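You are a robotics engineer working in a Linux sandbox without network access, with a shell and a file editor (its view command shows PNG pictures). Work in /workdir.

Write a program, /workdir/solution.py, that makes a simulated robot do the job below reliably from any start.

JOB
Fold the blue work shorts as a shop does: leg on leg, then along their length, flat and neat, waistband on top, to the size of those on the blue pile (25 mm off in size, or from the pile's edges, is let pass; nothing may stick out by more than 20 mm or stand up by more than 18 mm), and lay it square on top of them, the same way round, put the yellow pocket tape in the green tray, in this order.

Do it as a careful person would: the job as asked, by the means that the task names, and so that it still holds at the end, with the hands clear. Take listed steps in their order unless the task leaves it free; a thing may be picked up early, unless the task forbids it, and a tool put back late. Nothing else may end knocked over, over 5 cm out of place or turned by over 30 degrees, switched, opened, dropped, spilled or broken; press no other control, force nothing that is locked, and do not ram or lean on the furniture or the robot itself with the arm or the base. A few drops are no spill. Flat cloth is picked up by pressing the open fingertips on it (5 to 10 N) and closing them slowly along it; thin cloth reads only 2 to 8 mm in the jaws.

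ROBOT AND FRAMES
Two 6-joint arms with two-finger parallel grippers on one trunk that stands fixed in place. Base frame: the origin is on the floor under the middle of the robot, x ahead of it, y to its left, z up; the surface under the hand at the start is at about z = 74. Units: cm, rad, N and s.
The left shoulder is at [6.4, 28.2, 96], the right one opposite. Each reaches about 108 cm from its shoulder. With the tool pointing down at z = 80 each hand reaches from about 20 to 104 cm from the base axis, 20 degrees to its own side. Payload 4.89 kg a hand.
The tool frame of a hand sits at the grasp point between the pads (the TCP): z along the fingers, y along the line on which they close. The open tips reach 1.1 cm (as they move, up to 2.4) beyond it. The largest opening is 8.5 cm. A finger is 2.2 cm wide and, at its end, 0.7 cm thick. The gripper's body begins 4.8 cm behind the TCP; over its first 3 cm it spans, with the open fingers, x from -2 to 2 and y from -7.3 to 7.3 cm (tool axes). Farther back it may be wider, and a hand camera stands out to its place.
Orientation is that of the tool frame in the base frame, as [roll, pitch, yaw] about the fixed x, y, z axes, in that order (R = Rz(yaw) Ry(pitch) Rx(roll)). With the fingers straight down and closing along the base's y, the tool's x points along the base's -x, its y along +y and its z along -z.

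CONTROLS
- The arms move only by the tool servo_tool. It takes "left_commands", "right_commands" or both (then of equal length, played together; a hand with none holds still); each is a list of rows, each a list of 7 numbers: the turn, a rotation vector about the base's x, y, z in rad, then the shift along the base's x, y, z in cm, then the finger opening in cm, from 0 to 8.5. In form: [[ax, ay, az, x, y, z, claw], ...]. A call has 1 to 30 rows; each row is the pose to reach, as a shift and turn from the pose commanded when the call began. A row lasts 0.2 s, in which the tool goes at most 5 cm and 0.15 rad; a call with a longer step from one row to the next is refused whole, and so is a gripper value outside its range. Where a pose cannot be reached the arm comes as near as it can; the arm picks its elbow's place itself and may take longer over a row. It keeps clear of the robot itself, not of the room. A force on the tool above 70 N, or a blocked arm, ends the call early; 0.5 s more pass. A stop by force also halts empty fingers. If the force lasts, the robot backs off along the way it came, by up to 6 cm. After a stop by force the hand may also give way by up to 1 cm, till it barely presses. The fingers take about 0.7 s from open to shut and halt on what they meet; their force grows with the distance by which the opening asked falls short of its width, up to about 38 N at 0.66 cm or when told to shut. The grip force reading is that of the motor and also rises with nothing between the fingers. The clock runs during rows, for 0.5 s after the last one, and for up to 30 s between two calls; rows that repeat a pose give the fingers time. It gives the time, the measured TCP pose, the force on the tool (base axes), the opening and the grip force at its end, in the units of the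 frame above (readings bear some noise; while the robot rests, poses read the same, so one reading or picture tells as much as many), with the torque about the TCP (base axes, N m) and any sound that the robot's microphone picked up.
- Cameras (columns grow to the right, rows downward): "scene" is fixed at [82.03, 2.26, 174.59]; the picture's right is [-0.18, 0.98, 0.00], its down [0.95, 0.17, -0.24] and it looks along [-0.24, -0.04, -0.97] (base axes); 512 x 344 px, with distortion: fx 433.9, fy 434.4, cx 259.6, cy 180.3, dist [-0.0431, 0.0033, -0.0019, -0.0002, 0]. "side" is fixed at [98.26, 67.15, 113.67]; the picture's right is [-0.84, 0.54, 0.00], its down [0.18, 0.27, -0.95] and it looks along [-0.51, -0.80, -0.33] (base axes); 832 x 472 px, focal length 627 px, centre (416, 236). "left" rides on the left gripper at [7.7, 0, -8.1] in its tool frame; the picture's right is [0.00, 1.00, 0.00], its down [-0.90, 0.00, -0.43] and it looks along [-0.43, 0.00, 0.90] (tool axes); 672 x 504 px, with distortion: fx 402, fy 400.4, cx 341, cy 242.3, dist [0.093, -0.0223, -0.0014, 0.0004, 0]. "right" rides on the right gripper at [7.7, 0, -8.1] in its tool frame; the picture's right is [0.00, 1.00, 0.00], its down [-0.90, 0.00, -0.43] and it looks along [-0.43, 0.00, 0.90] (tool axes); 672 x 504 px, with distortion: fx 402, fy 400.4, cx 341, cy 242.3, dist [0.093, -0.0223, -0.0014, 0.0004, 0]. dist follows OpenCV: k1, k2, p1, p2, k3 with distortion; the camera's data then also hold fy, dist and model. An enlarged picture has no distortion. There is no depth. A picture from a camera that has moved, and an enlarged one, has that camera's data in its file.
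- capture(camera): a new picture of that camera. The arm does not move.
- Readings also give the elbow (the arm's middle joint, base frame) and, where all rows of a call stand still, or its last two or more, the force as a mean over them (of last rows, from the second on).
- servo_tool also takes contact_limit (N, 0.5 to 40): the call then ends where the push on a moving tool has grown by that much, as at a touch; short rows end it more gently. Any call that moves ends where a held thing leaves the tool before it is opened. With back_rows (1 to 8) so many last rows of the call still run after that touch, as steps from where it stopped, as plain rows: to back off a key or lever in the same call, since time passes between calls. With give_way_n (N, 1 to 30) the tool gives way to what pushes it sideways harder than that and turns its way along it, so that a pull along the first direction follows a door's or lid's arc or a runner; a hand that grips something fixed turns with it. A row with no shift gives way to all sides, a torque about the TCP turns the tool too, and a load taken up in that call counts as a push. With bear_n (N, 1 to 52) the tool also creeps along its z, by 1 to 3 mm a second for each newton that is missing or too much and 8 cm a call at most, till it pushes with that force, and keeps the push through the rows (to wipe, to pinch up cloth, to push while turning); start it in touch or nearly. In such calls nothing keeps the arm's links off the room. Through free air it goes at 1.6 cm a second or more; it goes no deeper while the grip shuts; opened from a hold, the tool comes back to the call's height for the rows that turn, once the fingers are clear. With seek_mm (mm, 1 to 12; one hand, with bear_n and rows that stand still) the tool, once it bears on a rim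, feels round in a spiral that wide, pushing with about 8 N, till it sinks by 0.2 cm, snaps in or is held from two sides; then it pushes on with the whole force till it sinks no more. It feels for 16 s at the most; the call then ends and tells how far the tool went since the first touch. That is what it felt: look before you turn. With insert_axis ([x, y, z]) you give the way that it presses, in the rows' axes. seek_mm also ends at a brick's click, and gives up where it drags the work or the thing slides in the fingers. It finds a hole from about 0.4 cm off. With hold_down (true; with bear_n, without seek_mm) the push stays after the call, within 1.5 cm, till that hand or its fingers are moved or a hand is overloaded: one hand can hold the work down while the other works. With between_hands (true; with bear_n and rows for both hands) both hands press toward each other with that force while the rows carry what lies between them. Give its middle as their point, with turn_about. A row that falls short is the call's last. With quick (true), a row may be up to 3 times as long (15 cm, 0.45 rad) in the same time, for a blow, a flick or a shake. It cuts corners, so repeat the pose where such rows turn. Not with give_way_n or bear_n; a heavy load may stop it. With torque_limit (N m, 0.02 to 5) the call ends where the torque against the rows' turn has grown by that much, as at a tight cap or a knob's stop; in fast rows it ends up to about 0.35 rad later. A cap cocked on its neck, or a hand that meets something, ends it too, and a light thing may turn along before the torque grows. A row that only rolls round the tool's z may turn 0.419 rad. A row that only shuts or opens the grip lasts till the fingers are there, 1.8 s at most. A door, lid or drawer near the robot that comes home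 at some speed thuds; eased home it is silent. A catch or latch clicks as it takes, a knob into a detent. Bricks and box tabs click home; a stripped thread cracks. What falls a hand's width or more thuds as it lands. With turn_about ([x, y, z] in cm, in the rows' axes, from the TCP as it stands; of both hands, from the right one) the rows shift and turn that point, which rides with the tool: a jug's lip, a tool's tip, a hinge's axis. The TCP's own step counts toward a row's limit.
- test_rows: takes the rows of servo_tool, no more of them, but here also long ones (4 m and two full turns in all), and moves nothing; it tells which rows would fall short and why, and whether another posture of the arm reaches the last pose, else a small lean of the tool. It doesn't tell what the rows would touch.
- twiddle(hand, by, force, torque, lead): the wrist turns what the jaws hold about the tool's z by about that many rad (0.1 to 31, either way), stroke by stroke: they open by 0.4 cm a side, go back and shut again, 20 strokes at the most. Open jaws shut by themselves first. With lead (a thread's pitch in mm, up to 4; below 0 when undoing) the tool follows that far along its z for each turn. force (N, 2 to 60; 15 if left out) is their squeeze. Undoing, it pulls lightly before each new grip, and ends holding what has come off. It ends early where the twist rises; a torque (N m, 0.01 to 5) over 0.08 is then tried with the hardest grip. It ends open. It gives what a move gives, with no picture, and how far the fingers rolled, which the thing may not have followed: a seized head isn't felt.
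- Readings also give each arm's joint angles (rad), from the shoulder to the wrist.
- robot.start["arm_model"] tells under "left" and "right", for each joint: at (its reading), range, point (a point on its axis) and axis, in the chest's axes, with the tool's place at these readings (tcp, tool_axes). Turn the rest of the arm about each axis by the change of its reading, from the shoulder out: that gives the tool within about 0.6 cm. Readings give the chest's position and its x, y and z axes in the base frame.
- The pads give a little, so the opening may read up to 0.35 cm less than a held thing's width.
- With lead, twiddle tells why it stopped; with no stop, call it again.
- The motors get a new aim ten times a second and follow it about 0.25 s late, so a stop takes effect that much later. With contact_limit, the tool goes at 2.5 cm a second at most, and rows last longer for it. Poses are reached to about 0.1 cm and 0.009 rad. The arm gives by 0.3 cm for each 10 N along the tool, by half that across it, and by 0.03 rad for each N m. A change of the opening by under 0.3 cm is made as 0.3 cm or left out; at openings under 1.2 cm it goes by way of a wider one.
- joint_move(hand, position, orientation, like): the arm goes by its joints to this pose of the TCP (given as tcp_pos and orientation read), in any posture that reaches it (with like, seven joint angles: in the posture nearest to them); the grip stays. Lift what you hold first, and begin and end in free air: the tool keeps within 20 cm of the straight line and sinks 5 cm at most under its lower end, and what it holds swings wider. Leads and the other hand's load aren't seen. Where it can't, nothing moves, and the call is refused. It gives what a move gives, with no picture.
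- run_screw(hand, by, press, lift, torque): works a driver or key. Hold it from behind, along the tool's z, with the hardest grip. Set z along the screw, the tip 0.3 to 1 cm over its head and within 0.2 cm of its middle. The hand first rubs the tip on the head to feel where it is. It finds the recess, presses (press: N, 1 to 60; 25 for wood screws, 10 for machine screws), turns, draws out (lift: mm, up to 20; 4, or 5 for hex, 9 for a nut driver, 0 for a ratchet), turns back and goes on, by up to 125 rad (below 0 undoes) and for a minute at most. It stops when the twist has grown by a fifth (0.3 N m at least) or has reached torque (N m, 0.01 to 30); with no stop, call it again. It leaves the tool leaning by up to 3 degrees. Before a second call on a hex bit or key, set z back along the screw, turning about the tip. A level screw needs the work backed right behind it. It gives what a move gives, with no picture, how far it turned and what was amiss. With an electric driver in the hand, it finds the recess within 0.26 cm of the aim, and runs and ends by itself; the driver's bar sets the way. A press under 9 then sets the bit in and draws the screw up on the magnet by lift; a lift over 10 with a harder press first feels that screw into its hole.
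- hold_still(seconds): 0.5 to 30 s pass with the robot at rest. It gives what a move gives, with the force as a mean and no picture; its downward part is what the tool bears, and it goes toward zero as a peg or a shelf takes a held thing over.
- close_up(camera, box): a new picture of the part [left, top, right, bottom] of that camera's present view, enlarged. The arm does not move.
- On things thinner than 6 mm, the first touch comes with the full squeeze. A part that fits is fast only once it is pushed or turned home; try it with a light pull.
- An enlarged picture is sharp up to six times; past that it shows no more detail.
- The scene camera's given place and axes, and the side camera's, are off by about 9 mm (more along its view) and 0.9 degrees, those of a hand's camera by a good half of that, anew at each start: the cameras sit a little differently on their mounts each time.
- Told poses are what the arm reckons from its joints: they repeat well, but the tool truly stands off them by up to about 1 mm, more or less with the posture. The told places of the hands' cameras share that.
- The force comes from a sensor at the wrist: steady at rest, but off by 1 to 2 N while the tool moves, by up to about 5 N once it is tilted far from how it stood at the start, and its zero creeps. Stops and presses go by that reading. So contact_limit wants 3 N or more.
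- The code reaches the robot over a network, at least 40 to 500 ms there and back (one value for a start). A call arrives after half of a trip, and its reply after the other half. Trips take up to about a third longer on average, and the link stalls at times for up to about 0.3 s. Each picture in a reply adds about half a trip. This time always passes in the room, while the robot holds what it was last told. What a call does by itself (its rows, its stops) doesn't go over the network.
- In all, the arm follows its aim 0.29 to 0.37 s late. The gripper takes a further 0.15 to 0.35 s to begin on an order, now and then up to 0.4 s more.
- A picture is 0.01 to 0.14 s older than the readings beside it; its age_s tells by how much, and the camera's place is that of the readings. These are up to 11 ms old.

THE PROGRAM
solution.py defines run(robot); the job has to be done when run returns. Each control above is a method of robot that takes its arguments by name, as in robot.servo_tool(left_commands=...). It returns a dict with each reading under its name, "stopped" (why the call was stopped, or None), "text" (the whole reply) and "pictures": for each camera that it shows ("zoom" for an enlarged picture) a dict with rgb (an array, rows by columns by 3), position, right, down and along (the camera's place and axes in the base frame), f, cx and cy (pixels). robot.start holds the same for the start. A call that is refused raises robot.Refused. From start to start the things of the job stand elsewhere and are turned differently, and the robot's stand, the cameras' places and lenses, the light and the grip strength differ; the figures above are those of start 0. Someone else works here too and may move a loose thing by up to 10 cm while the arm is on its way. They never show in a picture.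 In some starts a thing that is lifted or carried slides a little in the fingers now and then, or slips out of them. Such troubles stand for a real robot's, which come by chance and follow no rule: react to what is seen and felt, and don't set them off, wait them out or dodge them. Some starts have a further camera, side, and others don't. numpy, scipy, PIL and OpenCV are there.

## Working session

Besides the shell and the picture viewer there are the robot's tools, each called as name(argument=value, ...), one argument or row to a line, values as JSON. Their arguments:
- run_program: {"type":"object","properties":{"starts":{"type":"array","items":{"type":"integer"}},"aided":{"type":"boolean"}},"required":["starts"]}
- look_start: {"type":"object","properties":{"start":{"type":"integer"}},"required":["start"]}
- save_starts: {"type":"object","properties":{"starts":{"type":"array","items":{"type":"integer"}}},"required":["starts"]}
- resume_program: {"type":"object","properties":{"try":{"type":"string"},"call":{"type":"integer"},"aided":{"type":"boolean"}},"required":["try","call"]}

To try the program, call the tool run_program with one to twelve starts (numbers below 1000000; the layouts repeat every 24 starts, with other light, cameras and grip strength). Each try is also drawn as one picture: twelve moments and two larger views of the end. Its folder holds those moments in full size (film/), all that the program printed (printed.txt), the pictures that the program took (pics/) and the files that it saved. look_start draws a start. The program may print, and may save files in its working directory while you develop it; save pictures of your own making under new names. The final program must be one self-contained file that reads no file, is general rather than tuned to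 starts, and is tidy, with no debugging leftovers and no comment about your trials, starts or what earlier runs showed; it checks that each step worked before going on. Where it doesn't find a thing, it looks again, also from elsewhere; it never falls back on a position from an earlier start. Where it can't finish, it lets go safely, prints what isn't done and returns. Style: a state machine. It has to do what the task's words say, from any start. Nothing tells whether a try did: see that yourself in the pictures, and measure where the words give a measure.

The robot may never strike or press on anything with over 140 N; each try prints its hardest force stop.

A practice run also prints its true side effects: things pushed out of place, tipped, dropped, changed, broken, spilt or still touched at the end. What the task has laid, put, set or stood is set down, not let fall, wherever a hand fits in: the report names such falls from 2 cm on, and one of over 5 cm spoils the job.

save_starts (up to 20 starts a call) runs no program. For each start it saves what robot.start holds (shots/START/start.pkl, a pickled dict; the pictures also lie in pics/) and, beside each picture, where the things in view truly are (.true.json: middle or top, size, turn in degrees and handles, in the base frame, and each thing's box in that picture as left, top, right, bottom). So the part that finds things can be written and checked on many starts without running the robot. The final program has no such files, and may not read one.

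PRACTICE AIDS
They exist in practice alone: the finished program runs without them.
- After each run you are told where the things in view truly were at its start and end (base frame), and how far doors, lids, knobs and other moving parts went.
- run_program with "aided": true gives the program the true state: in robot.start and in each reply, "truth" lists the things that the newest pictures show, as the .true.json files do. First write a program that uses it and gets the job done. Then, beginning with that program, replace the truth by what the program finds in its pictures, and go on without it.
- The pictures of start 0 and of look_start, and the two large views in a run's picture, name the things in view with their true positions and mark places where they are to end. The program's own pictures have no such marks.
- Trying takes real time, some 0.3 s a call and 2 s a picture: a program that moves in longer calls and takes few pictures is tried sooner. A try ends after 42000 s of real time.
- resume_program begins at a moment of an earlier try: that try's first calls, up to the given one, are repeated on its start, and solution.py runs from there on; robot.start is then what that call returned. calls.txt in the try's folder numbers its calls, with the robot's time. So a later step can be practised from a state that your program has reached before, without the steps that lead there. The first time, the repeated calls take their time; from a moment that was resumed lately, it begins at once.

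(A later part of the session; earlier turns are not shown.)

```bash
cd /workdir; cat dev/dbg.py dev/e10.py dev/e11.py dev/mk36.py dev/mock.py dev/r11.py dev/r12.py
```

```text
import time, pickle, traceback
np.set_printoptions(precision=1, suppress=True, linewidth=220, legacy='1.25')
T0 = time.time()
LOG = open('log.txt', 'w')
def log(*a): print(*a, file=LOG, flush=True)
def r1(v): return np.round(np.array(v, float), 1).tolist()
HEAPS = {0: (87.1, 3.3), 1: (76.9, -0.4), 2: (91.5, 17.5), 3: (76.5, -0.6), 4: (77.9, 15.9), 5: (88.6, 5.3), 6: (46.7, 5.7), 7: (84.2, 0.5), 8: (84.7, -3.9), 9: (77.6, -0.5), 10: (81.2, -0.4), 11: (58.1, 1.4), 12: (78.3, 5.8), 13: (81.3, 4.2), 14: (90.3, 14.0), 15: (74.2, 2.3), 16: (74.3, 0.9), 17: (79.1, 6.2), 18: (75.4, 16.9), 19: (75.6, 7.8), 20: (86.5, 16.5), 21: (60.2, 0.4), 22: (84.6, 5.6), 23: (89.9, -2.8)}
class Spy:
    """dev only: logs every call"""
    def __init__(s, robot):
        s.r = robot; s.start = {'arm_model': {h: {'point': [[6.0, 42.0 * SIDE[h], 0.0]]} for h in HANDS}, 'chest position': [0, 0, 96.0], **robot.start}; s.Refused = robot.Refused; s.n = 0; s.last = robot.start; s.truth = robot.start.get('truth'); s.tag = ''; s.known = None; s.body = None
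    def shorts(s):
        for t in s.truth or []:
            if 'own_corners' in t: s.known = t
        return s.known
    def __getattr__(s, name):
        def call(**kw):
            r = getattr(s.r, name)(**kw); s.n += 1
            s.truth = r.get('truth', s.truth)
            if name == 'capture':
                p = dict(r['pictures'][kw['camera']]); l = s.last
                p['state'] = {k: v for k, v in l.items() if k.startswith(('left_', 'right_'))}; p['truth'] = s.truth; p['camera'] = kw['camera']; p['tag'] = s.tag
                p['mounting'] = s.body.mounting.get(kw['camera'], np.zeros(6))
                p['rgb'] = cv2.imencode('.png', p['rgb'], [cv2.IMWRITE_PNG_COMPRESSION, 1])[1]
                pickle.dump(p, open('cap%03d.pkl' % s.n, 'wb'))
                log('  #%d capture %s %s' % (s.n, kw['camera'], s.tag))
            elif 'left_tcp_pos' in r:
                s.last = r
                n = len(kw.get('left_commands', kw.get('right_commands', [])))
                log('  #%d rows %d wall %.0f t %.1f' % (s.n, n, time.time() - T0, r['time']), (r['stopped'] or '')[:110],
                    *['%s %s F%s o%.2f' % (h[0].upper(), np.array(r[h + '_tcp_pos']), np.array(r[h + '_wrist_force']), r[h + '_opening']) for h in HANDS if h + '_commands' in kw])
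                for line in r['text'].split('\n'):
                    if any(w in line for w in ('out of reach', 'short by', 'sound', 'heard', 'slip', 'left the')): log('     !', line[:220])
                t = s.shorts()
                if t: log('       own', t['own_corners'], 'neck', t['neck'], 'top', t['top_z'], 'open', t['lies_open'])
            return r
        return call
def gaze(eye, target):
    sight = unit(target - eye); y = unit(np.cross(UP, sight)); z = turn(y, 15.5) @ sight
    rot = np.column_stack([np.cross(y, z), y, z]); return Pose(eye - rot @ Body.CAMERA, rot, WIDE)
class Logged(Job):
    CAP = 270.0
    def __init__(s, robot):
        s.spy = Spy(robot); super().__init__(s.spy); s.spy.body = s.body; t = s.spy.shorts()
        s.layout = robot.layout if type(robot).__name__ == 'Mock' else t and min(HEAPS, key=lambda n: dist(HEAPS[n], t['centre'][:2]))
        s.trail = []
    def tag(s, t): s.spy.tag = t; log('==', t)
    def snap(s, *cams):
        for c in cams:
            try: s.body.capture(c)
            except s.spy.Refused: pass
    def own(s, frame):
        t = s.spy.shorts()
        if not t: return ''
        f = lambda q: r1([*frame.local(q[:2]), q[2]])
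        return 'C %s W %s %s H %s %s top %s box %s' % (f(t['neck']), *[f(t['own_corners'][k]) for k in (2, 3, 0, 1)], t['top_z'], [f(q)[:2] for q in t.get('corners', [])])
    def step(s, state):
        s.tag(state.name); s.trail.append(state.name)
        if s.spy.last['time'] > s.CAP and state not in (State.CHECK_STACK, State.STOW_TAPE, State.CHECK_TAPE): print('time cap'); return State.GIVE_UP
        try: nxt = super().step(state)
        except (Trouble, s.spy.Refused) as e: log('TROUBLE', repr(e)[:300]); s.tag('trouble'); s.snap('scene', 'side'); raise
        sc = s.scene
        if state is State.CALIBRATE:
            log('mount', {h: np.round(m, 2).tolist() for h, m in s.body.mounting.items()}, 'pile', sc.pile.origin, sc.pile.yaw, 'tray', sc.tray.origin, sc.tray.yaw, 'tape', sc.tape.origin, 'table', sc.table.middle, sc.table.yaw, sc.table.half)
            log([t for t in s.spy.truth or [] if 'own_corners' not in t])
        if state is State.INSPECT: log('area', s.shorts.area, 'waist', s.waist)
        if state in (State.LEG_ON_LEG, State.CHECK_LEGS) and s.doubled: log('doubled', s.doubled.origin, s.doubled.yaw, s.own(s.doubled), 'twist', s.hands.twist)
        if state is State.CHECK_LEGS and s.shorts:
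            shape = s.doubled.place(HALF_SHORTS); log('covers', s.shorts.covers(shape, sc.table, 2.5), 'beyond', s.shorts.beyond(shape), 'pile', sc.pile.origin, sc.pile.yaw); s.snap('side')
        return nxt
    def run(s):
        try: super().run()
        except Exception: log(traceback.format_exc()); print(traceback.format_exc()[-700:]); s.snap('scene', 'side', 'left', 'right')
        print(' '.join(s.trail), 't %.0f' % s.spy.last['time'])
def restore(s, mount, pile, tray, tape, table):
    s.body.mounting.update({h: np.array(m) for h, m in mount.items()}); sc = s.scene
    sc.pile, sc.tray, sc.tape = Frame(*pile), Frame(*tray), Frame(tape, 0.0)
    t = sc.table = Table.__new__(Table); t.middle, t.yaw, t.half = np.array(table[0]), table[1], np.array(table[2])
    t.inward = direction(t.yaw); t.across = left_of(t.inward); t.mask = t.clearance(Grid.XY) > 0.0
    for h in HANDS:
        if s.body.opening(h) > 1.6: s.body.aim[h] = s.body.aim[h]._replace(grip=min(s.body.opening(h), WIDE))
R36 = ({'left': [0.17, -0.08, -0.0, 0.07, 0.23, -0.05], 'right': [-0.17, 0.27, 0.29, 0.32, 0.29, 0.09]}, ([73.3, -18.2], -17.3), ([55.4, -35.9], 90.0), [52.9, -21.4], ([78.4, -6.4], 0.0, [30.8, 54.8]))
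class Dev(Logged):
    def __init__(s, robot):
        super().__init__(robot)
        s.DIRECT, s.unpinch, s.DROOP = {1: (True, True, 36.0), 10: (True, False, 36.0), 12: (False, True, 36.0), 19: (True, True, 28.0), 23: (False, False, 36.0), 5: (True, False, 44.0)}.get(s.layout, (True, s.layout % 2, 36.0))
        print('layout', s.layout, 'direct', s.DIRECT, 'unpinch', s.unpinch, 'droop', s.DROOP)
    def release_flat(s, move):
        if not s.unpinch: return super().release_flat(move)
        b = s.body; move.to({h: Pose(move.end(h).pos - 0.3 * UP) for h in HANDS}).run()
        b.move().wait(HANDS, 2).wait(HANDS, 5, grip=5.5).wait(HANDS, 2).run(bear_n=4.0)
        b.move().to({h: Pose(b.pos(h) - 5.0 * b.rot(h)[:, 2]) for h in HANDS}, step=2.5).run()
    def stack(s):
        b, hands, P = s.body, s.hands, s.scene.pile; span = hands.span(); reach = s.reach_over_pile(span); log('reach', reach, 'span', span)
        move = hands.lift(b.move(), 22.0)
        for k, (stride, dip) in enumerate(((12.0, 0.3), (12.0, 3.5), (12.0, 7.0), (8.0, 2.0), (float(np.clip(1.3 * (30.0 - reach), 0.0, 14.0)), 2.0))):
            s.wind_up(move, reach, span, stride).run(); hands.check_holds()
            if not k: log('hang', s.own(P)); s.snap('side')
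            s.swing(reach, span, stride, dip).run(); log('swing', reach, stride, dip, s.own(P)); s.snap('side')
            move = b.move().to(s.over_pile(reach, s.HANG, span))
        s.draw_down(reach, span).run(); log('down', s.own(P)); s.snap('side')
        hands.let_go(b.move(), HANDS, 2.6).run(); log('released', s.own(P))
        return State.CHECK_STACK
    def views(s):
        P = s.scene.pile
        s.hands.look({'right': s.body.viewpoint('right', P.place((13.0, 15.0)), 44.0), 'left': gaze(at(P.place((-2.0, -36.0)), TABLE_Z + 16.0), at(P.place((12.0, 10.0)), PILE_TOP))}); s.snap('side')
    def check_stack(s):
        b, hands, P = s.body, s.hands, s.scene.pile
        s.views(); print('end', s.own(P)); log(s.spy.truth); s.tag('pat')
        for ab in ((24.0, 2.8), (24.5, 16.0), (17.5, 8.0), (2.0, 2.8), (2.0, 24.5)):
            p = first(hands.pinch_options('right', P.place(ab), P.yaw, 30, height=4.6, opening=0.5))
            if not p: continue
            pose = p.pose._replace(grip=0.0)
            hands.travel({'right': hands.above('right', pose, 5.0)}).to({'right': pose}, step=2.5).run()
            b.move().wait(['right'], 6).run(bear_n=8.0); z = hands.tips()['right'][2]
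            b.move().shift(['right'], 5.0 * UP, grip=0.4).run(); log('pat', ab, 'tip z %.2f' % z, s.own(P))
        s.views(); print('patted', s.own(P))
        s.undone.pop(0); return State.STOW_TAPE
    def stow_tape(s):
        old = s.hands.set_tape_down
        def down(hand): s.snap(hand); old(hand)
        s.hands.set_tape_down = down
        try: return super().stow_tape()
        finally: s.hands.set_tape_down = old
def run(robot): Dev(robot).run()
SW = {
 'pump': [(-1.5, 30), (-8, 29), (-17, 29.5), (-7.5, 33), (0, 29.5), (0, 20), (0, 8)],
 'single': [(-17, 31), (-7.5, 30), (0, 31), (0, 20), (0, 8)],
 'pump early': [(-1.5, 30), (-8, 30), (-17, 31), (-7.5, 32), (0, 25), (0, 13), (0, 8)],
 'single early': [(-17, 31), (-7.5, 30), (0, 25), (0, 13), (0, 8)],
 'pump small': [(-1, 29), (-6, 29), (-12, 29), (-6, 30), (0, 28), (0, 18), (0, 9)],
 'static': [(0, 29), (0, 26), (0, 23), (-1, 20), (-3, 16), (-6, 12), (-9, 8)],
}
class Dev(Logged):
    CAP = 999.0
    def pat(s, hand, xy, yaw, force, height, frame, rows=5):
        b, hands = s.body, s.hands
        p = first(hands.pinch_options(hand, xy, yaw, 30, height=height, opening=0.5))
        if not p: return log('no pat', xy)
        pose = p.pose._replace(grip=0.0); move = b.move()
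        if dist(b.pos(hand)[:2], xy) > 12: hands.travel({hand: hands.above(hand, pose, 5.0)}, move)
        move.to({hand: hands.above(hand, pose, 3.0)}).to({hand: pose}, step=2.5).run()
        b.move().wait([hand], rows).run(bear_n=force); z = hands.tips()[hand][2]
        b.move().shift([hand], 5.5 * UP).run(); log('pat', frame.local(xy), force, 'tip z %.2f' % z, s.own(frame))
    def views(s):
        P = s.scene.pile
        s.hands.look({'right': s.body.viewpoint('right', P.place((13.0, 15.0)), 44.0), 'left': gaze(at(P.place((-2.0, -36.0)), TABLE_Z + 16.0), at(P.place((12.0, 10.0)), PILE_TOP))}); s.snap('side')
    def swing_poses(s, reach, span, way, roll, lead):
        P = s.scene.pile; near = s.over_pile(2.5, 19.0, span, roll, lead); paths = {}
        for h, p in near.items():
            paths[h] = s.body.arm[h].leaning_path([p.tip + at((reach - 2.5 + a) * P.a, z - 19.0) for a, z in [*way, (0, 30), (0, 8)]], p.rot, 0.8)
        return [dict(zip(HANDS, ps)) for ps in zip(*paths.values())][:-2] if all(paths.values()) else None
    def experiment(s):
        b, hands = s.body, s.hands
        restore(s, *R36); s.doubled = Frame([95.0, 30.0], 5.0); s.where = s.doubled.place((-23.0, 14.0))
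        print(s.step(State.CHECK_LEGS)); P = s.scene.pile; D = s.doubled
        s.tag('creases')
        def side(): hands.look({'right': gaze(at((72.0, -26.0), TABLE_Z + 17.0), at((86.0, 8.0), TABLE_Z))})
        side()
        s.pat('left', np.array([94.0, 11.5]), 0.0, 8.0, 0.7, D)
        s.pat('left', np.array([94.0, 11.5]), 0.0, 25.0, 0.7, D, 12)
        s.pat('left', np.array([91.8, 11.7]), 0.0, 15.0, 0.7, D)
        s.pat('left', np.array([50.8, -1.0]), 0.0, 15.0, 0.7, D)
        side()
        s.step(State.FOLD); s.tag('swings'); span = hands.span()
        def fits(reach): return s.swing_poses(reach, span, [], 30.0, 2.0) is not None
        reach = first(a for a in np.arange(30.0, 5.0, -0.5) if fits(a)); log('reach', reach, 'span', span)
        move = hands.lift(b.move(), 22.0); got = {}
        for k, name in enumerate(('pump', 'single', 'pump early', 'single early', 'pump small', 'static', None)):
            name = name or max(got, key=got.get)
            path = s.swing_poses(reach, span, SW[name], 30.0, 2.0)
            hands.carry(move, path[0], 4.0).wait(HANDS, 5).run(); hands.check_holds(); log('hang', reach + SW[name][0][0], s.own(P))
            if not k: s.snap('side')
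            move = hands.follow(b.move(), path[1:], 14.9); move.run(); log('swing', name, reach, s.own(P)); s.snap('side', 'scene')
            t = s.spy.shorts(); got[name] = min(P.local(q[:2])[0] for q in [t['neck'], *t['own_corners'][2:]])
            move = b.move().to(s.swing_poses(reach, span, [(-2, 26)], 30.0, 2.0)[0], step=6.0)
        path = [s.over_pile(mix(2.5, reach - 3, u), mix(2.3, 7.5, u), span, mix(50.0, 30.0, u), 2.0 * u) for u in np.linspace(1.0, 0.0, 5)]
        hands.follow(b.move(), path + [s.over_pile(2.5, 1.3, span, 50.0)], 5.0).run(); log('down', s.own(P)); s.snap('side')
        hands.let_go(b.move(), HANDS, 2.6).run(); log('released', s.own(P))
        s.tag('end'); s.views(); log(s.spy.truth)
        for ab in ((24.5, 2.5), (24.5, 17.0), (1.5, 2.8), (1.5, 13.0), (1.5, 24.5)): s.pat('right', P.place(ab), P.yaw, 15.0, 4.4, P)
        s.views(); print('patted', s.own(P))
def run(robot):
    print('clock', time.time(), robot.start['time'], [k for k in robot.start if k in ('arm_model', 'truth', 'pictures')])
    if robot.start['time'] < 1: return
    d = Dev(robot)
    try: d.experiment()
    except Exception: log(traceback.format_exc()); print(traceback.format_exc()[-900:]); d.snap('scene', 'side')
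    print('clock', time.time())
"mock resume at the doubled state of layout 12"
from mock import *
def go(n,C0,yaw,hands,flat=False):
    d='/tmp/mock/r'; os.makedirs(d,exist_ok=True); os.chdir(d); os.system('rm -f *')
    spec=importlib.util.spec_from_file_location('sol','/workdir/solution.py'); sol=importlib.util.module_from_spec(spec); spec.loader.exec_module(sol)
    m=Mock(n); F=C.Frame(C0,yaw); uv=m.cloth.uv
    m.cloth.x=np.c_[F.place(np.c_[-uv[:,0],uv[:,1] if flat else abs(uv[:,1])]),np.full(len(uv),74.3)]; m.tape=np.array([52.9,-21.4,75.4])
    for h,(p,R) in hands.items(): m.P[h]=np.array(p); m.R[h]=R; m.G[h]=2.6
    m.t=100; m.start=m.reply(); sol.run(m)
    print('t %.0f'%m.t,'warnings',len(m.warn),m.warn[::max(1,len(m.warn)//5)][:6])
if __name__=='__main__': go(12,(94.3,29.3),5,{'left':((91.5,33,80.8),C.tool(5,45,95)),'right':((65,28.2,81.4),C.tool(5,45,95))})
"""kinematic robot + crude one-layer cloth, to catch bugs offline"""
import sys,os,pickle,json,importlib.util,copy
sys.path.insert(0,'/workdir/dev')
import numpy as np, cv2
from scipy.spatial import Delaunay
from scipy.spatial.transform import Rotation
import core as C
from t2 import truth as shot_truth
HALF=[(0,18.8),(4,19),(27,27.2),(46.5,29.7),(46.5,5.5),(28.7,0)]
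PILES={0:(84.8,-33.2,6.5),1:(87.7,-42.8,-9.5),2:(94.4,-22.3,16.4),4:(86,-24,0),14:(92,-23,-10),16:(86,-39,5),18:(85,-24,-5),20:(90,-25,5)}
class Refused(Exception): pass
class Cloth:
    def __init__(s,centre,rng):
        poly=np.array(HALF+[(a,-b) for a,b in HALF[-2::-1]],np.float32)
        rim=C.along_outline(poly,3.6); g=np.array([(a,b) for a in np.arange(3,54,3.5) for b in np.arange(-31.5,32,3.5) if cv2.pointPolygonTest(poly,(float(a),float(b)),True)>2])
        s.uv=np.vstack([rim,g]); T=Delaunay(s.uv).simplices
        s.T=np.array([t for t in T if cv2.pointPolygonTest(poly,tuple(map(float,s.uv[t].mean(0))),True)>0.2])
        E=np.unique(np.sort(np.vstack([s.T[:,[0,1]],s.T[:,[1,2]],s.T[:,[0,2]]]),1),axis=0); s.E=E
        n=len(s.uv); s.L=np.linalg.norm(s.uv[E[:,0]]-s.uv[E[:,1]],axis=1)
        from scipy.sparse import coo_matrix, csgraph
        d=np.linalg.norm(s.uv[:,None]-s.uv,axis=2); mid=(s.uv[:,None]+s.uv)/2
        ok=(d<11)&~((mid[...,0]>29)&(s.uv[:,None,1]*s.uv[None,:,1]<0)); s.geo=csgraph.shortest_path(np.where(ok,d,0))
        s.B=np.argwhere(np.triu(ok&(d>5.5)&(d<7.6))); s.LB=d[s.B[:,0],s.B[:,1]]
        mk=lambda E:coo_matrix((np.r_[np.ones(len(E)),-np.ones(len(E))],(np.r_[E[:,0],E[:,1]],np.r_[np.arange(len(E)),np.arange(len(E))])),(n,len(E))).tocsr()
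        s.M=mk(E); s.MB=mk(s.B); s.MT=s.M.T.tocsr(); s.MBT=s.MB.T.tocsr()
        s.own=[np.argmin(np.linalg.norm(s.uv-p,axis=1)) for p in ((46.5,30),(46.5,-30),(0,-18.8),(0,18.8),(0,0))]
        D=Delaunay(s.uv); s.lines=[]
        for q in (np.linspace((4,-18.5),(4,18.5),20),np.linspace((4,0),(28.3,0),14)):
            k=D.find_simplex(q); w=np.einsum('nij,nj->ni',D.transform[k,:2],q-D.transform[k,2]); s.lines.append((D.simplices[k],np.c_[w,1-w.sum(1)]))
        x=s.uv.copy(); z=np.zeros(n)
        for nrm,off in (((0.35,-0.94),16),((-0.9,-0.43),-16),((0.1,1.0),21),((1,-0.2),44)):
            nrm=C.unit(nrm); dd=x@nrm-off; x=x-2*np.maximum(dd,0)[:,None]*nrm
        x=(x-(x.min(0)+x.max(0))/2)@C.turn(C.UP,180+rng.uniform(-30,30))[:2,:2].T+centre
        s.x=np.c_[x,np.full(n,74.3)]; s.v=np.zeros((n,3)); s.pins={}; s.awake=0
    def step(s,floor,pins,dt=0.0125):
        s.v[:,2]-=981*dt; s.v*=0.985; p=s.x+s.v*dt; fl=floor(s.x); touch=(p[:,2]<fl)&(s.x[:,2]>fl-4)
        p[touch,:2]=s.x[touch,:2]
        for it in range(8):
            d=s.MT@p; l=np.sqrt((d*d).sum(1))+1e-9; p-=s.M@(d*(0.27*(l-s.L)/l)[:,None])
            if it%4==0: d=s.MBT@p; l=np.sqrt((d*d).sum(1))+1e-9; p-=s.MB@(d*(0.006*(l-s.LB)/l)[:,None])
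            for i,q in pins:
                p[i]=q; 
                if it%4==3:
                    d=p-q; l=np.sqrt((d*d).sum(1))+1e-9; p-=d*(np.maximum(l-s.geo[i],0)/l)[:,None]
            p[touch,2]=np.maximum(p[touch,2],fl[touch])
        d=p[touch,:2]-s.x[touch,:2]; l=np.linalg.norm(d,axis=1,keepdims=True)+1e-9; p[touch,:2]=s.x[touch,:2]+d*np.maximum(l-0.06,0)/l
        s.v=(p-s.x)/dt; s.v[touch]*=0.3; s.x=p
class Mock:
    Refused=Refused
    def __init__(s,n,variant=None,slips=()):
        s.variant=variant; s.layout=n; s.start=st=pickle.load(open(f'/workdir/shots/{n}/start.pkl','rb')); th=shot_truth(n); s.t=0; s.slips=list(slips); s.calls=0
        tr=th.get('green tray',{'centre':[42.1,-15.2],'yaw':-135}); s.tray=C.Frame(tr['centre'][:2],tr['yaw']+90)
        p=th.get('pile'); c=(*p['centre'][:2],p['yaw']+90) if p else PILES[n]; s.pile=C.Frame(C.Frame(c[:2],c[2]).place(-C.PILE_SIZE/2),c[2]); s.warn=[]
        s.tape=np.array(th['yellow pocket tape']['centre']); s.cloth=Cloth(np.array(th['blue work shorts']['centre'][:2]),np.random.default_rng(n))
        s.table=s.tray.place([(-8.5,24.5),(53,24.5),(53,-85.5),(-8.5,-85.5)])
        s.floor=np.where(C.Grid.fill(s.pile.place(C.PILE_OUTLINE)),77.5,np.where(C.Grid.fill(s.table),74.3,0.0))
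        s.arm={h:C.Arm(st,h) for h in C.HANDS}; s.P={h:np.array(st[h+'_tcp_pos']) for h in C.HANDS}
        s.R={h:Rotation.from_euler('xyz',st[h+'_orientation']).as_matrix() for h in C.HANDS}; s.G={h:8.5 for h in C.HANDS}; s.held={}; s.cam=copy.deepcopy(st['pictures']); s.warn=[]
        st['truth']=s.truth(); s.film=[]
    def truth(s):
        x=s.cloth.x; o=np.round(x[s.cloth.own],1).tolist()
        return [dict(name='blue work shorts',centre=[0,0,0],own_corners=o[:4],neck=o[4],top_z=round(x[:,2].max(),1),lies_open=0)]
    def reply(s,stopped=None):
        r=dict(time=s.t,stopped=stopped,text='',truth=s.truth(),pictures={})
        for h in C.HANDS:
            k=s.held.get(h); r.update({h+'_tcp_pos':s.P[h].tolist(),h+'_orientation':Rotation.from_matrix(s.R[h]).as_euler('xyz').tolist(),h+'_wrist_force':[0,0,0],h+'_finger_force':0,
               h+'_opening':s.G[h] if k is None else 5.1 if k=='tape' else 0.48*k[1]})
        return r
    def hold_still(s,seconds): s.t+=seconds+0.5; return s.reply()
    def servo_tool(s,quick=False,contact_limit=None,bear_n=None,**kw):
        s.calls+=1; rows={h:np.array(kw[h+'_commands']) for h in C.HANDS if h+'_commands' in kw}; base={h:(s.P[h].copy(),s.R[h].copy()) for h in rows}; n=len(next(iter(rows.values()))); s.t+=1.1
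        for r in rows.values():
            d=np.diff(np.vstack([np.zeros(7),r]),axis=0); k=3 if quick else 1
            if len(r)!=n or n>30 or np.linalg.norm(d[:,3:6],axis=1).max()>5*k or np.linalg.norm(d[:,:3],axis=1).max()>0.15*k+0.01 or r[:,6].min()<0 or r[:,6].max()>8.5 or np.isnan(r).any(): raise Refused('bad rows %.2f %.2f'%(np.linalg.norm(d[:,3:6],axis=1).max(),np.linalg.norm(d[:,:3],axis=1).max()))
        for i in range(n):
            old={h:s.P[h]+1.8*s.R[h][:,2] for h in C.HANDS}; dt=0.2
            for h,r in rows.items():
                p=base[h][0]+r[i,3:6]; R=Rotation.from_rotvec(r[i,:3]).as_matrix()@base[h][1]
                if contact_limit: dt=max(dt,C.dist(p,s.P[h])/2.5)
                if not s.arm[h].reaches(p,R,0.0): s.warn.append(f'call {s.calls} row {i} {h} unreachable {p.round(0)}')
                ax=s.arm[h].wrist(p,R)[2]
                if ax@R[:,0]>0.98: s.warn.append(f'call {s.calls} row {i} {h} joint6')
                low=min((p+R@q)[2] for q in ([0,7.3,-4.8],[0,-7.3,-4.8],[10,0,-8.1]))
                if low<75: s.warn.append(f'call {s.calls} row {i} {h} body low {low:.1f}')
                was=s.G[h]; s.P[h],s.R[h],s.G[h]=p,R,r[i,6]; tip=p+1.8*R[:,2]
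                if h in s.held and s.G[h]>(5.2 if s.held[h]=='tape' else 1.5):
                    if s.held[h]=='tape': s.tape[2]=75.4
                    del s.held[h]
                elif h not in s.held and s.G[h]<4.6 and C.dist(s.tape[:2],p[:2])<1.5 and p[2]<78: s.held[h]='tape'
                elif h not in s.held and s.G[h]<0.1<was and bear_n:
                    d=np.linalg.norm(s.cloth.x-tip,axis=1); idx=[]
                    for j in np.argsort(d):
                        if d[j]<2.8 and all(s.cloth.geo[j,q]>9 for q in idx): idx.append(j)
                    if idx: s.held[h]=(idx,len(idx))
                if s.held.get(h)=='tape': s.tape=p-[0,0,1.1]
            a,b=(s.arm[h].spheres(s.P[h],s.R[h]) for h in C.HANDS); gap=(np.linalg.norm(a[:,None,:3]-b[:,:3],axis=2)-a[:,None,3]-b[:,3]).min()
            if gap<-3.5: s.warn.append(f'call {s.calls} row {i} gap {gap:.1f}')
            hc=[h for h in s.held if s.held[h]!='tape']; s.cloth.awake=6 if hc else s.cloth.awake-1; s.t+=dt
            if s.cloth.awake>0:
                for u in np.arange(1,17)/16:
                    s.cloth.step(lambda x:C.Grid.read(s.floor,x[:,:2]),[(j,old[h]+u*(s.P[h]+1.8*s.R[h][:,2]-old[h])) for h in hc for j in s.held[h][0]])
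            if s.slips and s.t>s.slips[0] and s.held:
                s.slips.pop(0); h=list(s.held)[-1]
                if s.held.pop(h)=='tape': s.tape[2]=75.4
                for _ in range(80): s.cloth.step(lambda x:C.Grid.read(s.floor,x[:,:2]),[(j,s.P[k]) for k in s.held if s.held[k]!='tape' for j in s.held[k][0]])
                return s.reply('a held thing left the tool')
            if len(hc)==2:
                over=C.dist(s.P['left'],s.P['right'])-min(s.cloth.geo[a,b] for a in s.held['left'][0] for b in s.held['right'][0])
                if contact_limit and over>-1: return s.reply('the force on the tool changed by as much as was asked')
                if over>2.5: s.warn.append(f'call {s.calls} row {i} overstretch {over:.1f}')
        return s.reply()
    def capture(s,camera):
        if camera not in s.cam: raise Refused('no such camera')
        s.calls+=1; s.t+=0.35; p=dict(s.cam[camera])
        if camera in C.HANDS:
            R=s.R[camera]; p.update(position=s.P[camera]+R@[7.7,0,-8.1],right=R@[0,1,0],down=R@C.unit([-.9,0,-.43]),along=R@C.unit([-.43,0,.9]))
        im=np.zeros_like(p['rgb'])+np.uint8([95,95,100])
        def fill(pts,col):
            px,d=C.project(p,pts)
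            if d.min()>3 and np.abs(px).max()<1500: cv2.fillPoly(im,[np.int32(px*8)],col,shift=3)
        flat=lambda q,z:np.c_[q,np.full(len(q),z)]
        for a in np.arange(-8.5,53,6.15):
            for b in np.arange(-85.5,24,5.5): fill(flat(s.tray.place([(a,b),(a+6.15,b),(a+6.15,b+5.5),(a,b+5.5)]),74),(205,192,180))
        fill(flat(s.pile.place(C.along_outline(C.PILE_OUTLINE,3)),76.8),(70,76,92)); fill(flat(s.tray.place([(-4.2,-7),(4.2,-7),(4.2,7),(-4.2,7)]),76),(30,110,45))
        ring=np.array([C.direction(a) for a in range(0,360,30)]); fill(flat(s.tape[:2]+2.5*ring,s.tape[2]+1.2),(215,160,20)); fill(flat(s.tape[:2]+1.3*ring,s.tape[2]+1.2),(35,35,38))
        for t in s.cloth.T[np.argsort(s.cloth.x[s.cloth.T,2].mean(1))]: fill(s.cloth.x[t],(70,76,92))
        for idx,w in s.cloth.lines:
            px,d=C.project(p,(s.cloth.x[idx]*w[...,None]).sum(1))
            if d.min()>3 and np.abs(px).max()<1500: cv2.polylines(im,[np.int32(px*8)],False,(52,57,70),2,cv2.LINE_AA,3)
        p['rgb']=im; r=s.reply(); r['pictures']={camera:p}
        if camera in C.HANDS: s.film.append(im[::-1,::-1,::-1])
        return r
if __name__=='__main__':
    from mont import mont
    for n in map(int,sys.argv[1].split(',')):
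        d=f'/tmp/mock/{n}'; os.makedirs(d,exist_ok=True); os.chdir(d); os.system('rm -f *')
        spec=importlib.util.spec_from_file_location('sol','/workdir/solution.py'); sol=importlib.util.module_from_spec(spec); spec.loader.exec_module(sol)
        m=Mock(n,tuple(sys.argv[2].split(',')) if len(sys.argv)>2 and sys.argv[2]!='-' else None,[float(x) for x in sys.argv[3].split(',')] if len(sys.argv)>3 else ()); sol.run(m)
        print('start',n,'t %.0f'%m.t,'warnings',len(m.warn),m.warn[::max(1,len(m.warn)//5)][:6])
        if m.film: cv2.imwrite('film.png',mont([np.ascontiguousarray(f) for f in m.film[4:]],5,340))
from off import *
import sys
def sheet(run,tags,out,cols=4,half=(34,48),px=5,c=(80,5)):
    ims=[]
    for g in groups(run):
        if g[0]['tag'] in tags:
            ps=[p for p in g if p['camera'] in HANDS]
            if not ps: continue
            if g[0]['tag']=='CHECK_LEGS': ps=ps[:1]
            im=zoom(ps,c,half,74.7,px,2.5)
            cv2.putText(im,'%s %s #%d'%(run[4:],g[0]['tag'],g[0]['n']),(30,im.shape[0]-8),0,0.5,(0,255,255),1); ims.append(im)
    return ims
if __name__=='__main__':
    ims=[]
    for r in sys.argv[1].split(','): ims+=sheet(r,sys.argv[2].split(','),None)
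    cv2.imwrite('/tmp/a.png',mont(ims,4,480))
from off import *
import importlib.util
exec(open('/workdir/dev/job.py').read())
import ast
def scene_of(run):
    L=[l for l in open(f'/workdir/runs/{run}/log.txt') if l.startswith('mount')][-1]
    v=[float(x) for x in re.findall(r'-?\d+\.?\d*(?:e-?\d+)?',L[L.index('pile'):])]
    sc=Scene(ARM); sc.pile,sc.tray,sc.tape=Frame(v[0:2],v[2]),Frame(v[3:5],v[5]),Frame(v[6:8],0)
    t=sc.table=Table.__new__(Table); t.middle,t.yaw,t.half=np.array(v[8:10]),v[10],np.array(v[11:13]); t.inward=direction(t.yaw); t.across=left_of(t.inward); t.mask=t.clearance(Grid.XY)>0
    return sc
if __name__=='__main__':
  ims=[]
  for r in sys.argv[1].split(','):
    sc=scene_of(r)
    for g in groups(r):
        if g[0]['tag']!='TAKE_TAIL': continue
        sh=sc.shorts(g[:1]); c=(76,12); im=zoom(g[:1],c,(22,26),74.7,9,2.5)
        px=lambda p:(int((c[1]+26-p[1])*9),int((c[0]+22-p[0])*9))
        for tip,way,ang in corners(sh.mask,3.0): cv2.circle(im,px(tip),7,(255,0,255),1); cv2.putText(im,'%d'%ang,px(tip-3*way),0,0.5,(255,0,255),1)
        cv2.polylines(im,[np.array([px(p) for p in Grid.outline(sh.mask)])],True,(0,255,0),1)
        cv2.putText(im,r,(30,im.shape[0]-8),0,0.5,(0,255,255),1); ims.append(im)
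  cv2.imwrite('/tmp/a.png',mont(ims,4,468))
```

```bash
cd /workdir; cat dev/e6.py; grep -n "def \|^class " dev/skills.py; sed -n 60,200p dev/skills.py
```

```text
def run(robot):
    w = Worker(robot); b = w.body; rng = np.random.default_rng(int(robot.start['left_tcp_pos'][0] * 100)); out = []
    home = {h: Pose(np.array([55.0, 32.0 * w.arm[h].side, 125.0]), DOWN, 0.0) for h in HANDS}
    b.move().to(home, step=10.0).play()
    while len(out) < 70:
        mid = np.array([rng.uniform(50, 90), rng.uniform(-25, 35), rng.uniform(84, 112)]); line = rng.uniform(-20, 150); incl = rng.choice([0, 0, 30]); span = rng.uniform(17, 26)
        half = at(direction(line) * np.cos(np.radians(incl)), np.sin(np.radians(incl))) * span / 2
        w.twist = {'left': rng.choice([0.0, 180.0]), 'right': rng.choice([0.0, 180.0])}
        p = w.pair({'left': mid + half, 'right': mid - half})
        if not p or not -8 < b.gap(p) < 3: continue
        out_dir = at(unit(unit(direction(line)) + (0, 0.6)), 0.0)
        pre = {h: Pose(p[h].pos + w.arm[h].side * out_dir * 12, p[h].rot) for h in HANDS}
        rows = {h + '_commands': [[*Rotation.from_matrix(q[h].rot @ b.aim[h].rot.T).as_rotvec(), *(q[h].pos - b.aim[h].pos), 0.0] for q in (pre, p)] for h in HANDS}
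        try: r = robot.test_rows(**{k: np.round(v, 4).tolist() for k, v in rows.items()})['text']
        except robot.Refused as e: r = 'refused ' + str(e)
        out.append((p and {h: tuple(p[h]) for h in HANDS}, b.gap(p), r)); log('%.1f' % b.gap(p), mid, round(line), incl, r[:400].replace('\n', ' '))
    pickle.dump(out, open('gaps.pkl', 'wb'))
8:class Worker:
17:    def __init__(self, robot):
25:    def above(self, hand, pose, height):
34:    def travel(self, goals, move=None):
40:    def aside(self, hand):
43:    def run_move(self, move, **options):
50:    def look(self, goals, move=None):
54:    def look_over(self, centre, move=None, distance=62.0):
57:    def views(self, pics, height):
60:    def find_shorts(self, pics):
69:    def things(self, tape=True):
75:    def survey_table(self):
87:    def tape_pose(self, hand, xy, yaw, z):
93:    def take_tape(self, hand, yaw):
106:    def parking_place(self):
118:    def carry_tape(self, hand, target, yaw):
133:    def pinch_options(self, hand, xy, yaw, slack=0, height=0.0, opening=PINCH_OPENING, spread=(0,)):
148:    def pinch_at(self, *where, **manner):
151:    def pinch_pair(self, places, yaw, **manner):
160:    def pinch(self, pinches, move=None, lift=7.0, ease=0.0):
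172:    def note_twist(self, pinches):
176:    def tips(self):
179:    def span(self):
182:    def holds(self, hand):
185:    def check_holds(self):
189:    def let_go(self, move, hands, opening=5.5):
194:    def held_at(self, hand, tip, yaw, tilt=0.0, towards=None, lean=np.eye(3)):
200:    def pair(self, tips, tilt=0.0, towards=None):
215:    def lift(self, move, height, step=4.5):
220:    def abreast(self, frame, ahead, span, height):
223:    def carry(self, move, goals, step=5.0):
239:    def drape_path(self, ends, drag, depth, run, tilt=0.0, towards=None, hover=2.0):
249:    def longest_drape(self, ends, drag, depth, run, **manner):
257:    def follow(self, move, path):
262:    def best_frame(self, yaws, lies, sweeps, reaches, liking):
281:    def plan_lay(self, span, width, depth):
300:    def farthest(self, frame, span, height, most):
303:    def tighten(self, most):
311:    def lay(self, frame, span, height):
    def find_shorts(self, pics):
        pile = Grid.morph(Grid.fill(self.pile.place(PILE_OUTLINE)), cv2.MORPH_DILATE, 2.0)
        cloth = cloth_in(self.views(pics, 0.7)) & (self.table.clearance(Grid.XY) > -0.5) & ~pile
        parts = Grid.blobs(Grid.morph(Grid.morph(cloth, cv2.MORPH_CLOSE, 0.5), cv2.MORPH_OPEN, 0.5), 100.0)
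        if not parts:
            raise Trouble("the shorts are not in view")
        self.shorts = parts[0]
        return self.shorts

    def things(self, tape=True):
        """Where the pile, the tray and the tape lie."""
        tray = Frame(*self.tray).place([(-7.0, -4.3), (7.0, -4.3), (7.0, 4.3), (-7.0, 4.3)])
        mask = Grid.fill(self.pile.place(PILE_OUTLINE)) | Grid.fill(tray)
        return mask | (np.linalg.norm(Grid.XY - self.tape, axis=2) < 3.5) if tape else mask

    def survey_table(self):
        pics = []
        for x, z, tilt in ((46.0, 128.0, -12.0), (58.0, 134.0, 18.0)):
            pics += self.look({h: Pose(np.array([x, 27.0 * self.arm[h].side, z]), tool(0.0, tilt), WIDE) for h in HANDS})
        self.table = self.table or Table([TopView(pic) for pic in pics])
        self.pile = find_pile(self.views(pics, 2.6), self.table)
        self.tray = next(filter(None, (find_tray(pic, self.table) for pic in pics[::-1])), None)
        self.tape = next((t for t in (find_tape(pic, self.table) for pic in pics) if t is not None), None)
        return pics

    # -- the tape

    def tape_pose(self, hand, xy, yaw, z):
        pos = at(xy, z)
        azimuth = self.arm[hand].azimuth(pos)
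        yaw = azimuth + wrap(yaw - azimuth, 180.0)
        return next((Pose(pos, rot) for rot in (tool(yaw, tilt) for tilt in range(0, 31, 5)) if self.arm[hand].reaches(pos, rot)), None)

    def take_tape(self, hand, yaw):
        pic, = self.look({hand: self.body.viewpoint(hand, self.tape, 32.0)})
        found = find_tape(pic, self.table)
        if found is None:
            raise Trouble("the tape is not where it was")
        self.tape = found
        pose = self.tape_pose(hand, self.tape, yaw, self.TAPE_Z)
        self.run_move(self.travel({hand: self.above(hand, pose, 9.0)}).to({hand: self.above(hand, pose, 3.0)}, step=3.0))
        self.run_move(self.body.move().to({hand: pose}, step=1.0), contact_limit=10.0)
        self.run_move(self.body.move().to({hand: Pose(grip=3.8)}))
        if not 4.2 < self.body.opening(hand) < 6.6:
            raise Trouble("the tape is not in the fingers")

    def parking_place(self):
        """Free table within both hands' reach, as far to the pile's side as can be."""
        places = Grid.XY[::2, ::2].reshape(-1, 2)
        fit = (self.table.clearance(places) > 5.0) & (Grid.outside(self.things(tape=False))(places) > 7.0)
        fit &= Grid.outside(self.shorts)(places) > 8.0
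        for hand in HANDS:
            fit &= np.linalg.norm(places - self.arm[hand].base[:2], axis=1) < 89.0
        fit &= (places - self.tray[0]) @ self.table.across > 0.0
        if not fit.any():
            raise Trouble("there is no place to put the tape aside")
        return places[fit][np.argmin(places[fit] @ (self.table.across + 0.5 * self.table.inward))]

    def carry_tape(self, hand, target, yaw):
        """Carries the tape low along the near edge, rising only over what is in the way."""
        start = self.body.pos(hand)[:2]
        bend = start + ((target - start) @ self.table.inward) * self.table.inward
        bend = bend + 0.25 * (target - bend)
        bend = bend if self.table.clearance(bend) > 4.0 else (start + target) / 2
        route = np.vstack([np.linspace(p, q, int(dist(p, q) / 4.0) + 2)[1:] for p, q in ((start, bend), (bend, target))])
        near = Grid.outside(self.things(tape=False) | self.shorts)(route)
        move = self.body.move().shift([hand], 1.4 * UP)
        for xy, room in zip(route, near):
            move.to({hand: self.tape_pose(hand, xy, yaw, self.TAPE_Z + np.clip(8.5 - room, 1.4, 11.0))}, step=6.0)
        return move

    # -- cloth

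    def pinch_options(self, hand, xy, yaw, slack=0, height=0.0, opening=PINCH_OPENING, spread=(0,)):
        """Open fingertips pressed on the cloth at xy, closing across the heading yaw or nearly so."""
        arm, options = self.arm[hand], []
        azimuth, reach = arm.azimuth(xy), FINGERTIP - 0.017 * opening ** 2
        for change, first in product(range(-slack, slack + 1, 15), spread):
            turned = azimuth + wrap(yaw + change - azimuth, 180.0)
            for tilt in range(first, 51, 5):
                sin, cos = np.sin(np.radians(tilt)), np.cos(np.radians(tilt))
                pose = Pose(at(xy - (reach - 1.0) * sin * direction(turned), TABLE_Z + height + 0.3 + reach * cos + 0.9 * abs(sin)),
                            tool(turned, tilt), opening)
                if arm.reaches(pose.pos, pose.rot):
                    options.append(Pinch(abs(tilt) + 0.4 * abs(change), turned, pose))
                    break
        return sorted(options, key=lambda option: option.cost)

    def pinch_at(self, *where, **manner):
        return next(iter(self.pinch_options(*where, **manner)), None)

    def pinch_pair(self, places, yaw, **manner):
        """The most upright pinches at two places that leave room between the arms."""
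        options = [self.pinch_options(h, places[h], yaw, spread=(-20, -10, 0, 10, 20), **manner) for h in HANDS]
        rated = [(left.cost + right.cost + 8.0 * max(-self.body.gap({"left": left.pose, "right": right.pose}), 0.0),
                  {"left": left, "right": right}) for left, right in product(*options)]
        if not rated:
            raise Trouble("the cloth is out of reach")
        return min(rated, key=lambda r: r[0])[1]

    def pinch(self, pinches, move=None, lift=7.0, ease=0.0):
        """Pinches the cloth up; tells whether every hand got some."""
        poses = {h: p.pose for h, p in pinches.items()}
        move = self.travel({h: self.above(h, p, 11.0) for h, p in poses.items()}, move)
        move.to({h: self.above(h, p, 2.5) for h, p in poses.items()}, step=4.3).to(poses, rows=2).to(poses)
        move.shift(poses, 0.2 * UP, grip=0.0, rows=4).shift(poses, 0.2 * UP, rows=4)
        middle = np.mean([p.pos for p in poses.values()], axis=0)
        move.to({h: self.above(h, Pose(p.pos + ease * unit(middle - p.pos), p.rot, 0.0), lift) for h, p in poses.items()}, step=2.5)
        self.run_move(move)
        self.note_twist(pinches)
        return all(self.holds(hand) for hand in poses)

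    def note_twist(self, pinches):
        line = heading(self.tips()["left"] - self.tips()["right"])
        self.twist.update({h: p.yaw - line for h, p in pinches.items()})

    def tips(self):
        return {h: Pose(self.body.pos(h), self.body.rot(h)).tip for h in HANDS}

    def span(self):
        return dist(*self.tips().values())

    def holds(self, hand):
        return self.body.aim[hand].grip == 0.0 and self.body.opening(hand) > 0.09

    def check_holds(self):
        if not all(self.holds(hand) for hand in HANDS):
            raise Trouble("the cloth slipped out")

    def let_go(self, move, hands, opening=5.5):
        """Opens, rising by as much as a slanted hand's lower finger sinks."""
        move.to({h: Pose(move.end(h).pos + (0.1 + opening / 2 * abs(move.end(h).rot[2, 1])) * UP, None, opening) for h in hands}, rows=2)
        return move.shift(hands, 0.15 * UP, rows=3)

    def held_at(self, hand, tip, yaw, tilt=0.0, towards=None, lean=np.eye(3)):
        """The pose of a hand that holds cloth, turned with it as far as the wrist allows."""
        azimuth = self.arm[hand].azimuth(tip)
        yaw = azimuth + np.clip(wrap(yaw - azimuth), -145.0, 145.0)
        return self.arm[hand].leaning(tip, lean @ tool(yaw, tilt, azimuth if towards is None else towards))

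    def pair(self, tips, tilt=0.0, towards=None):
```

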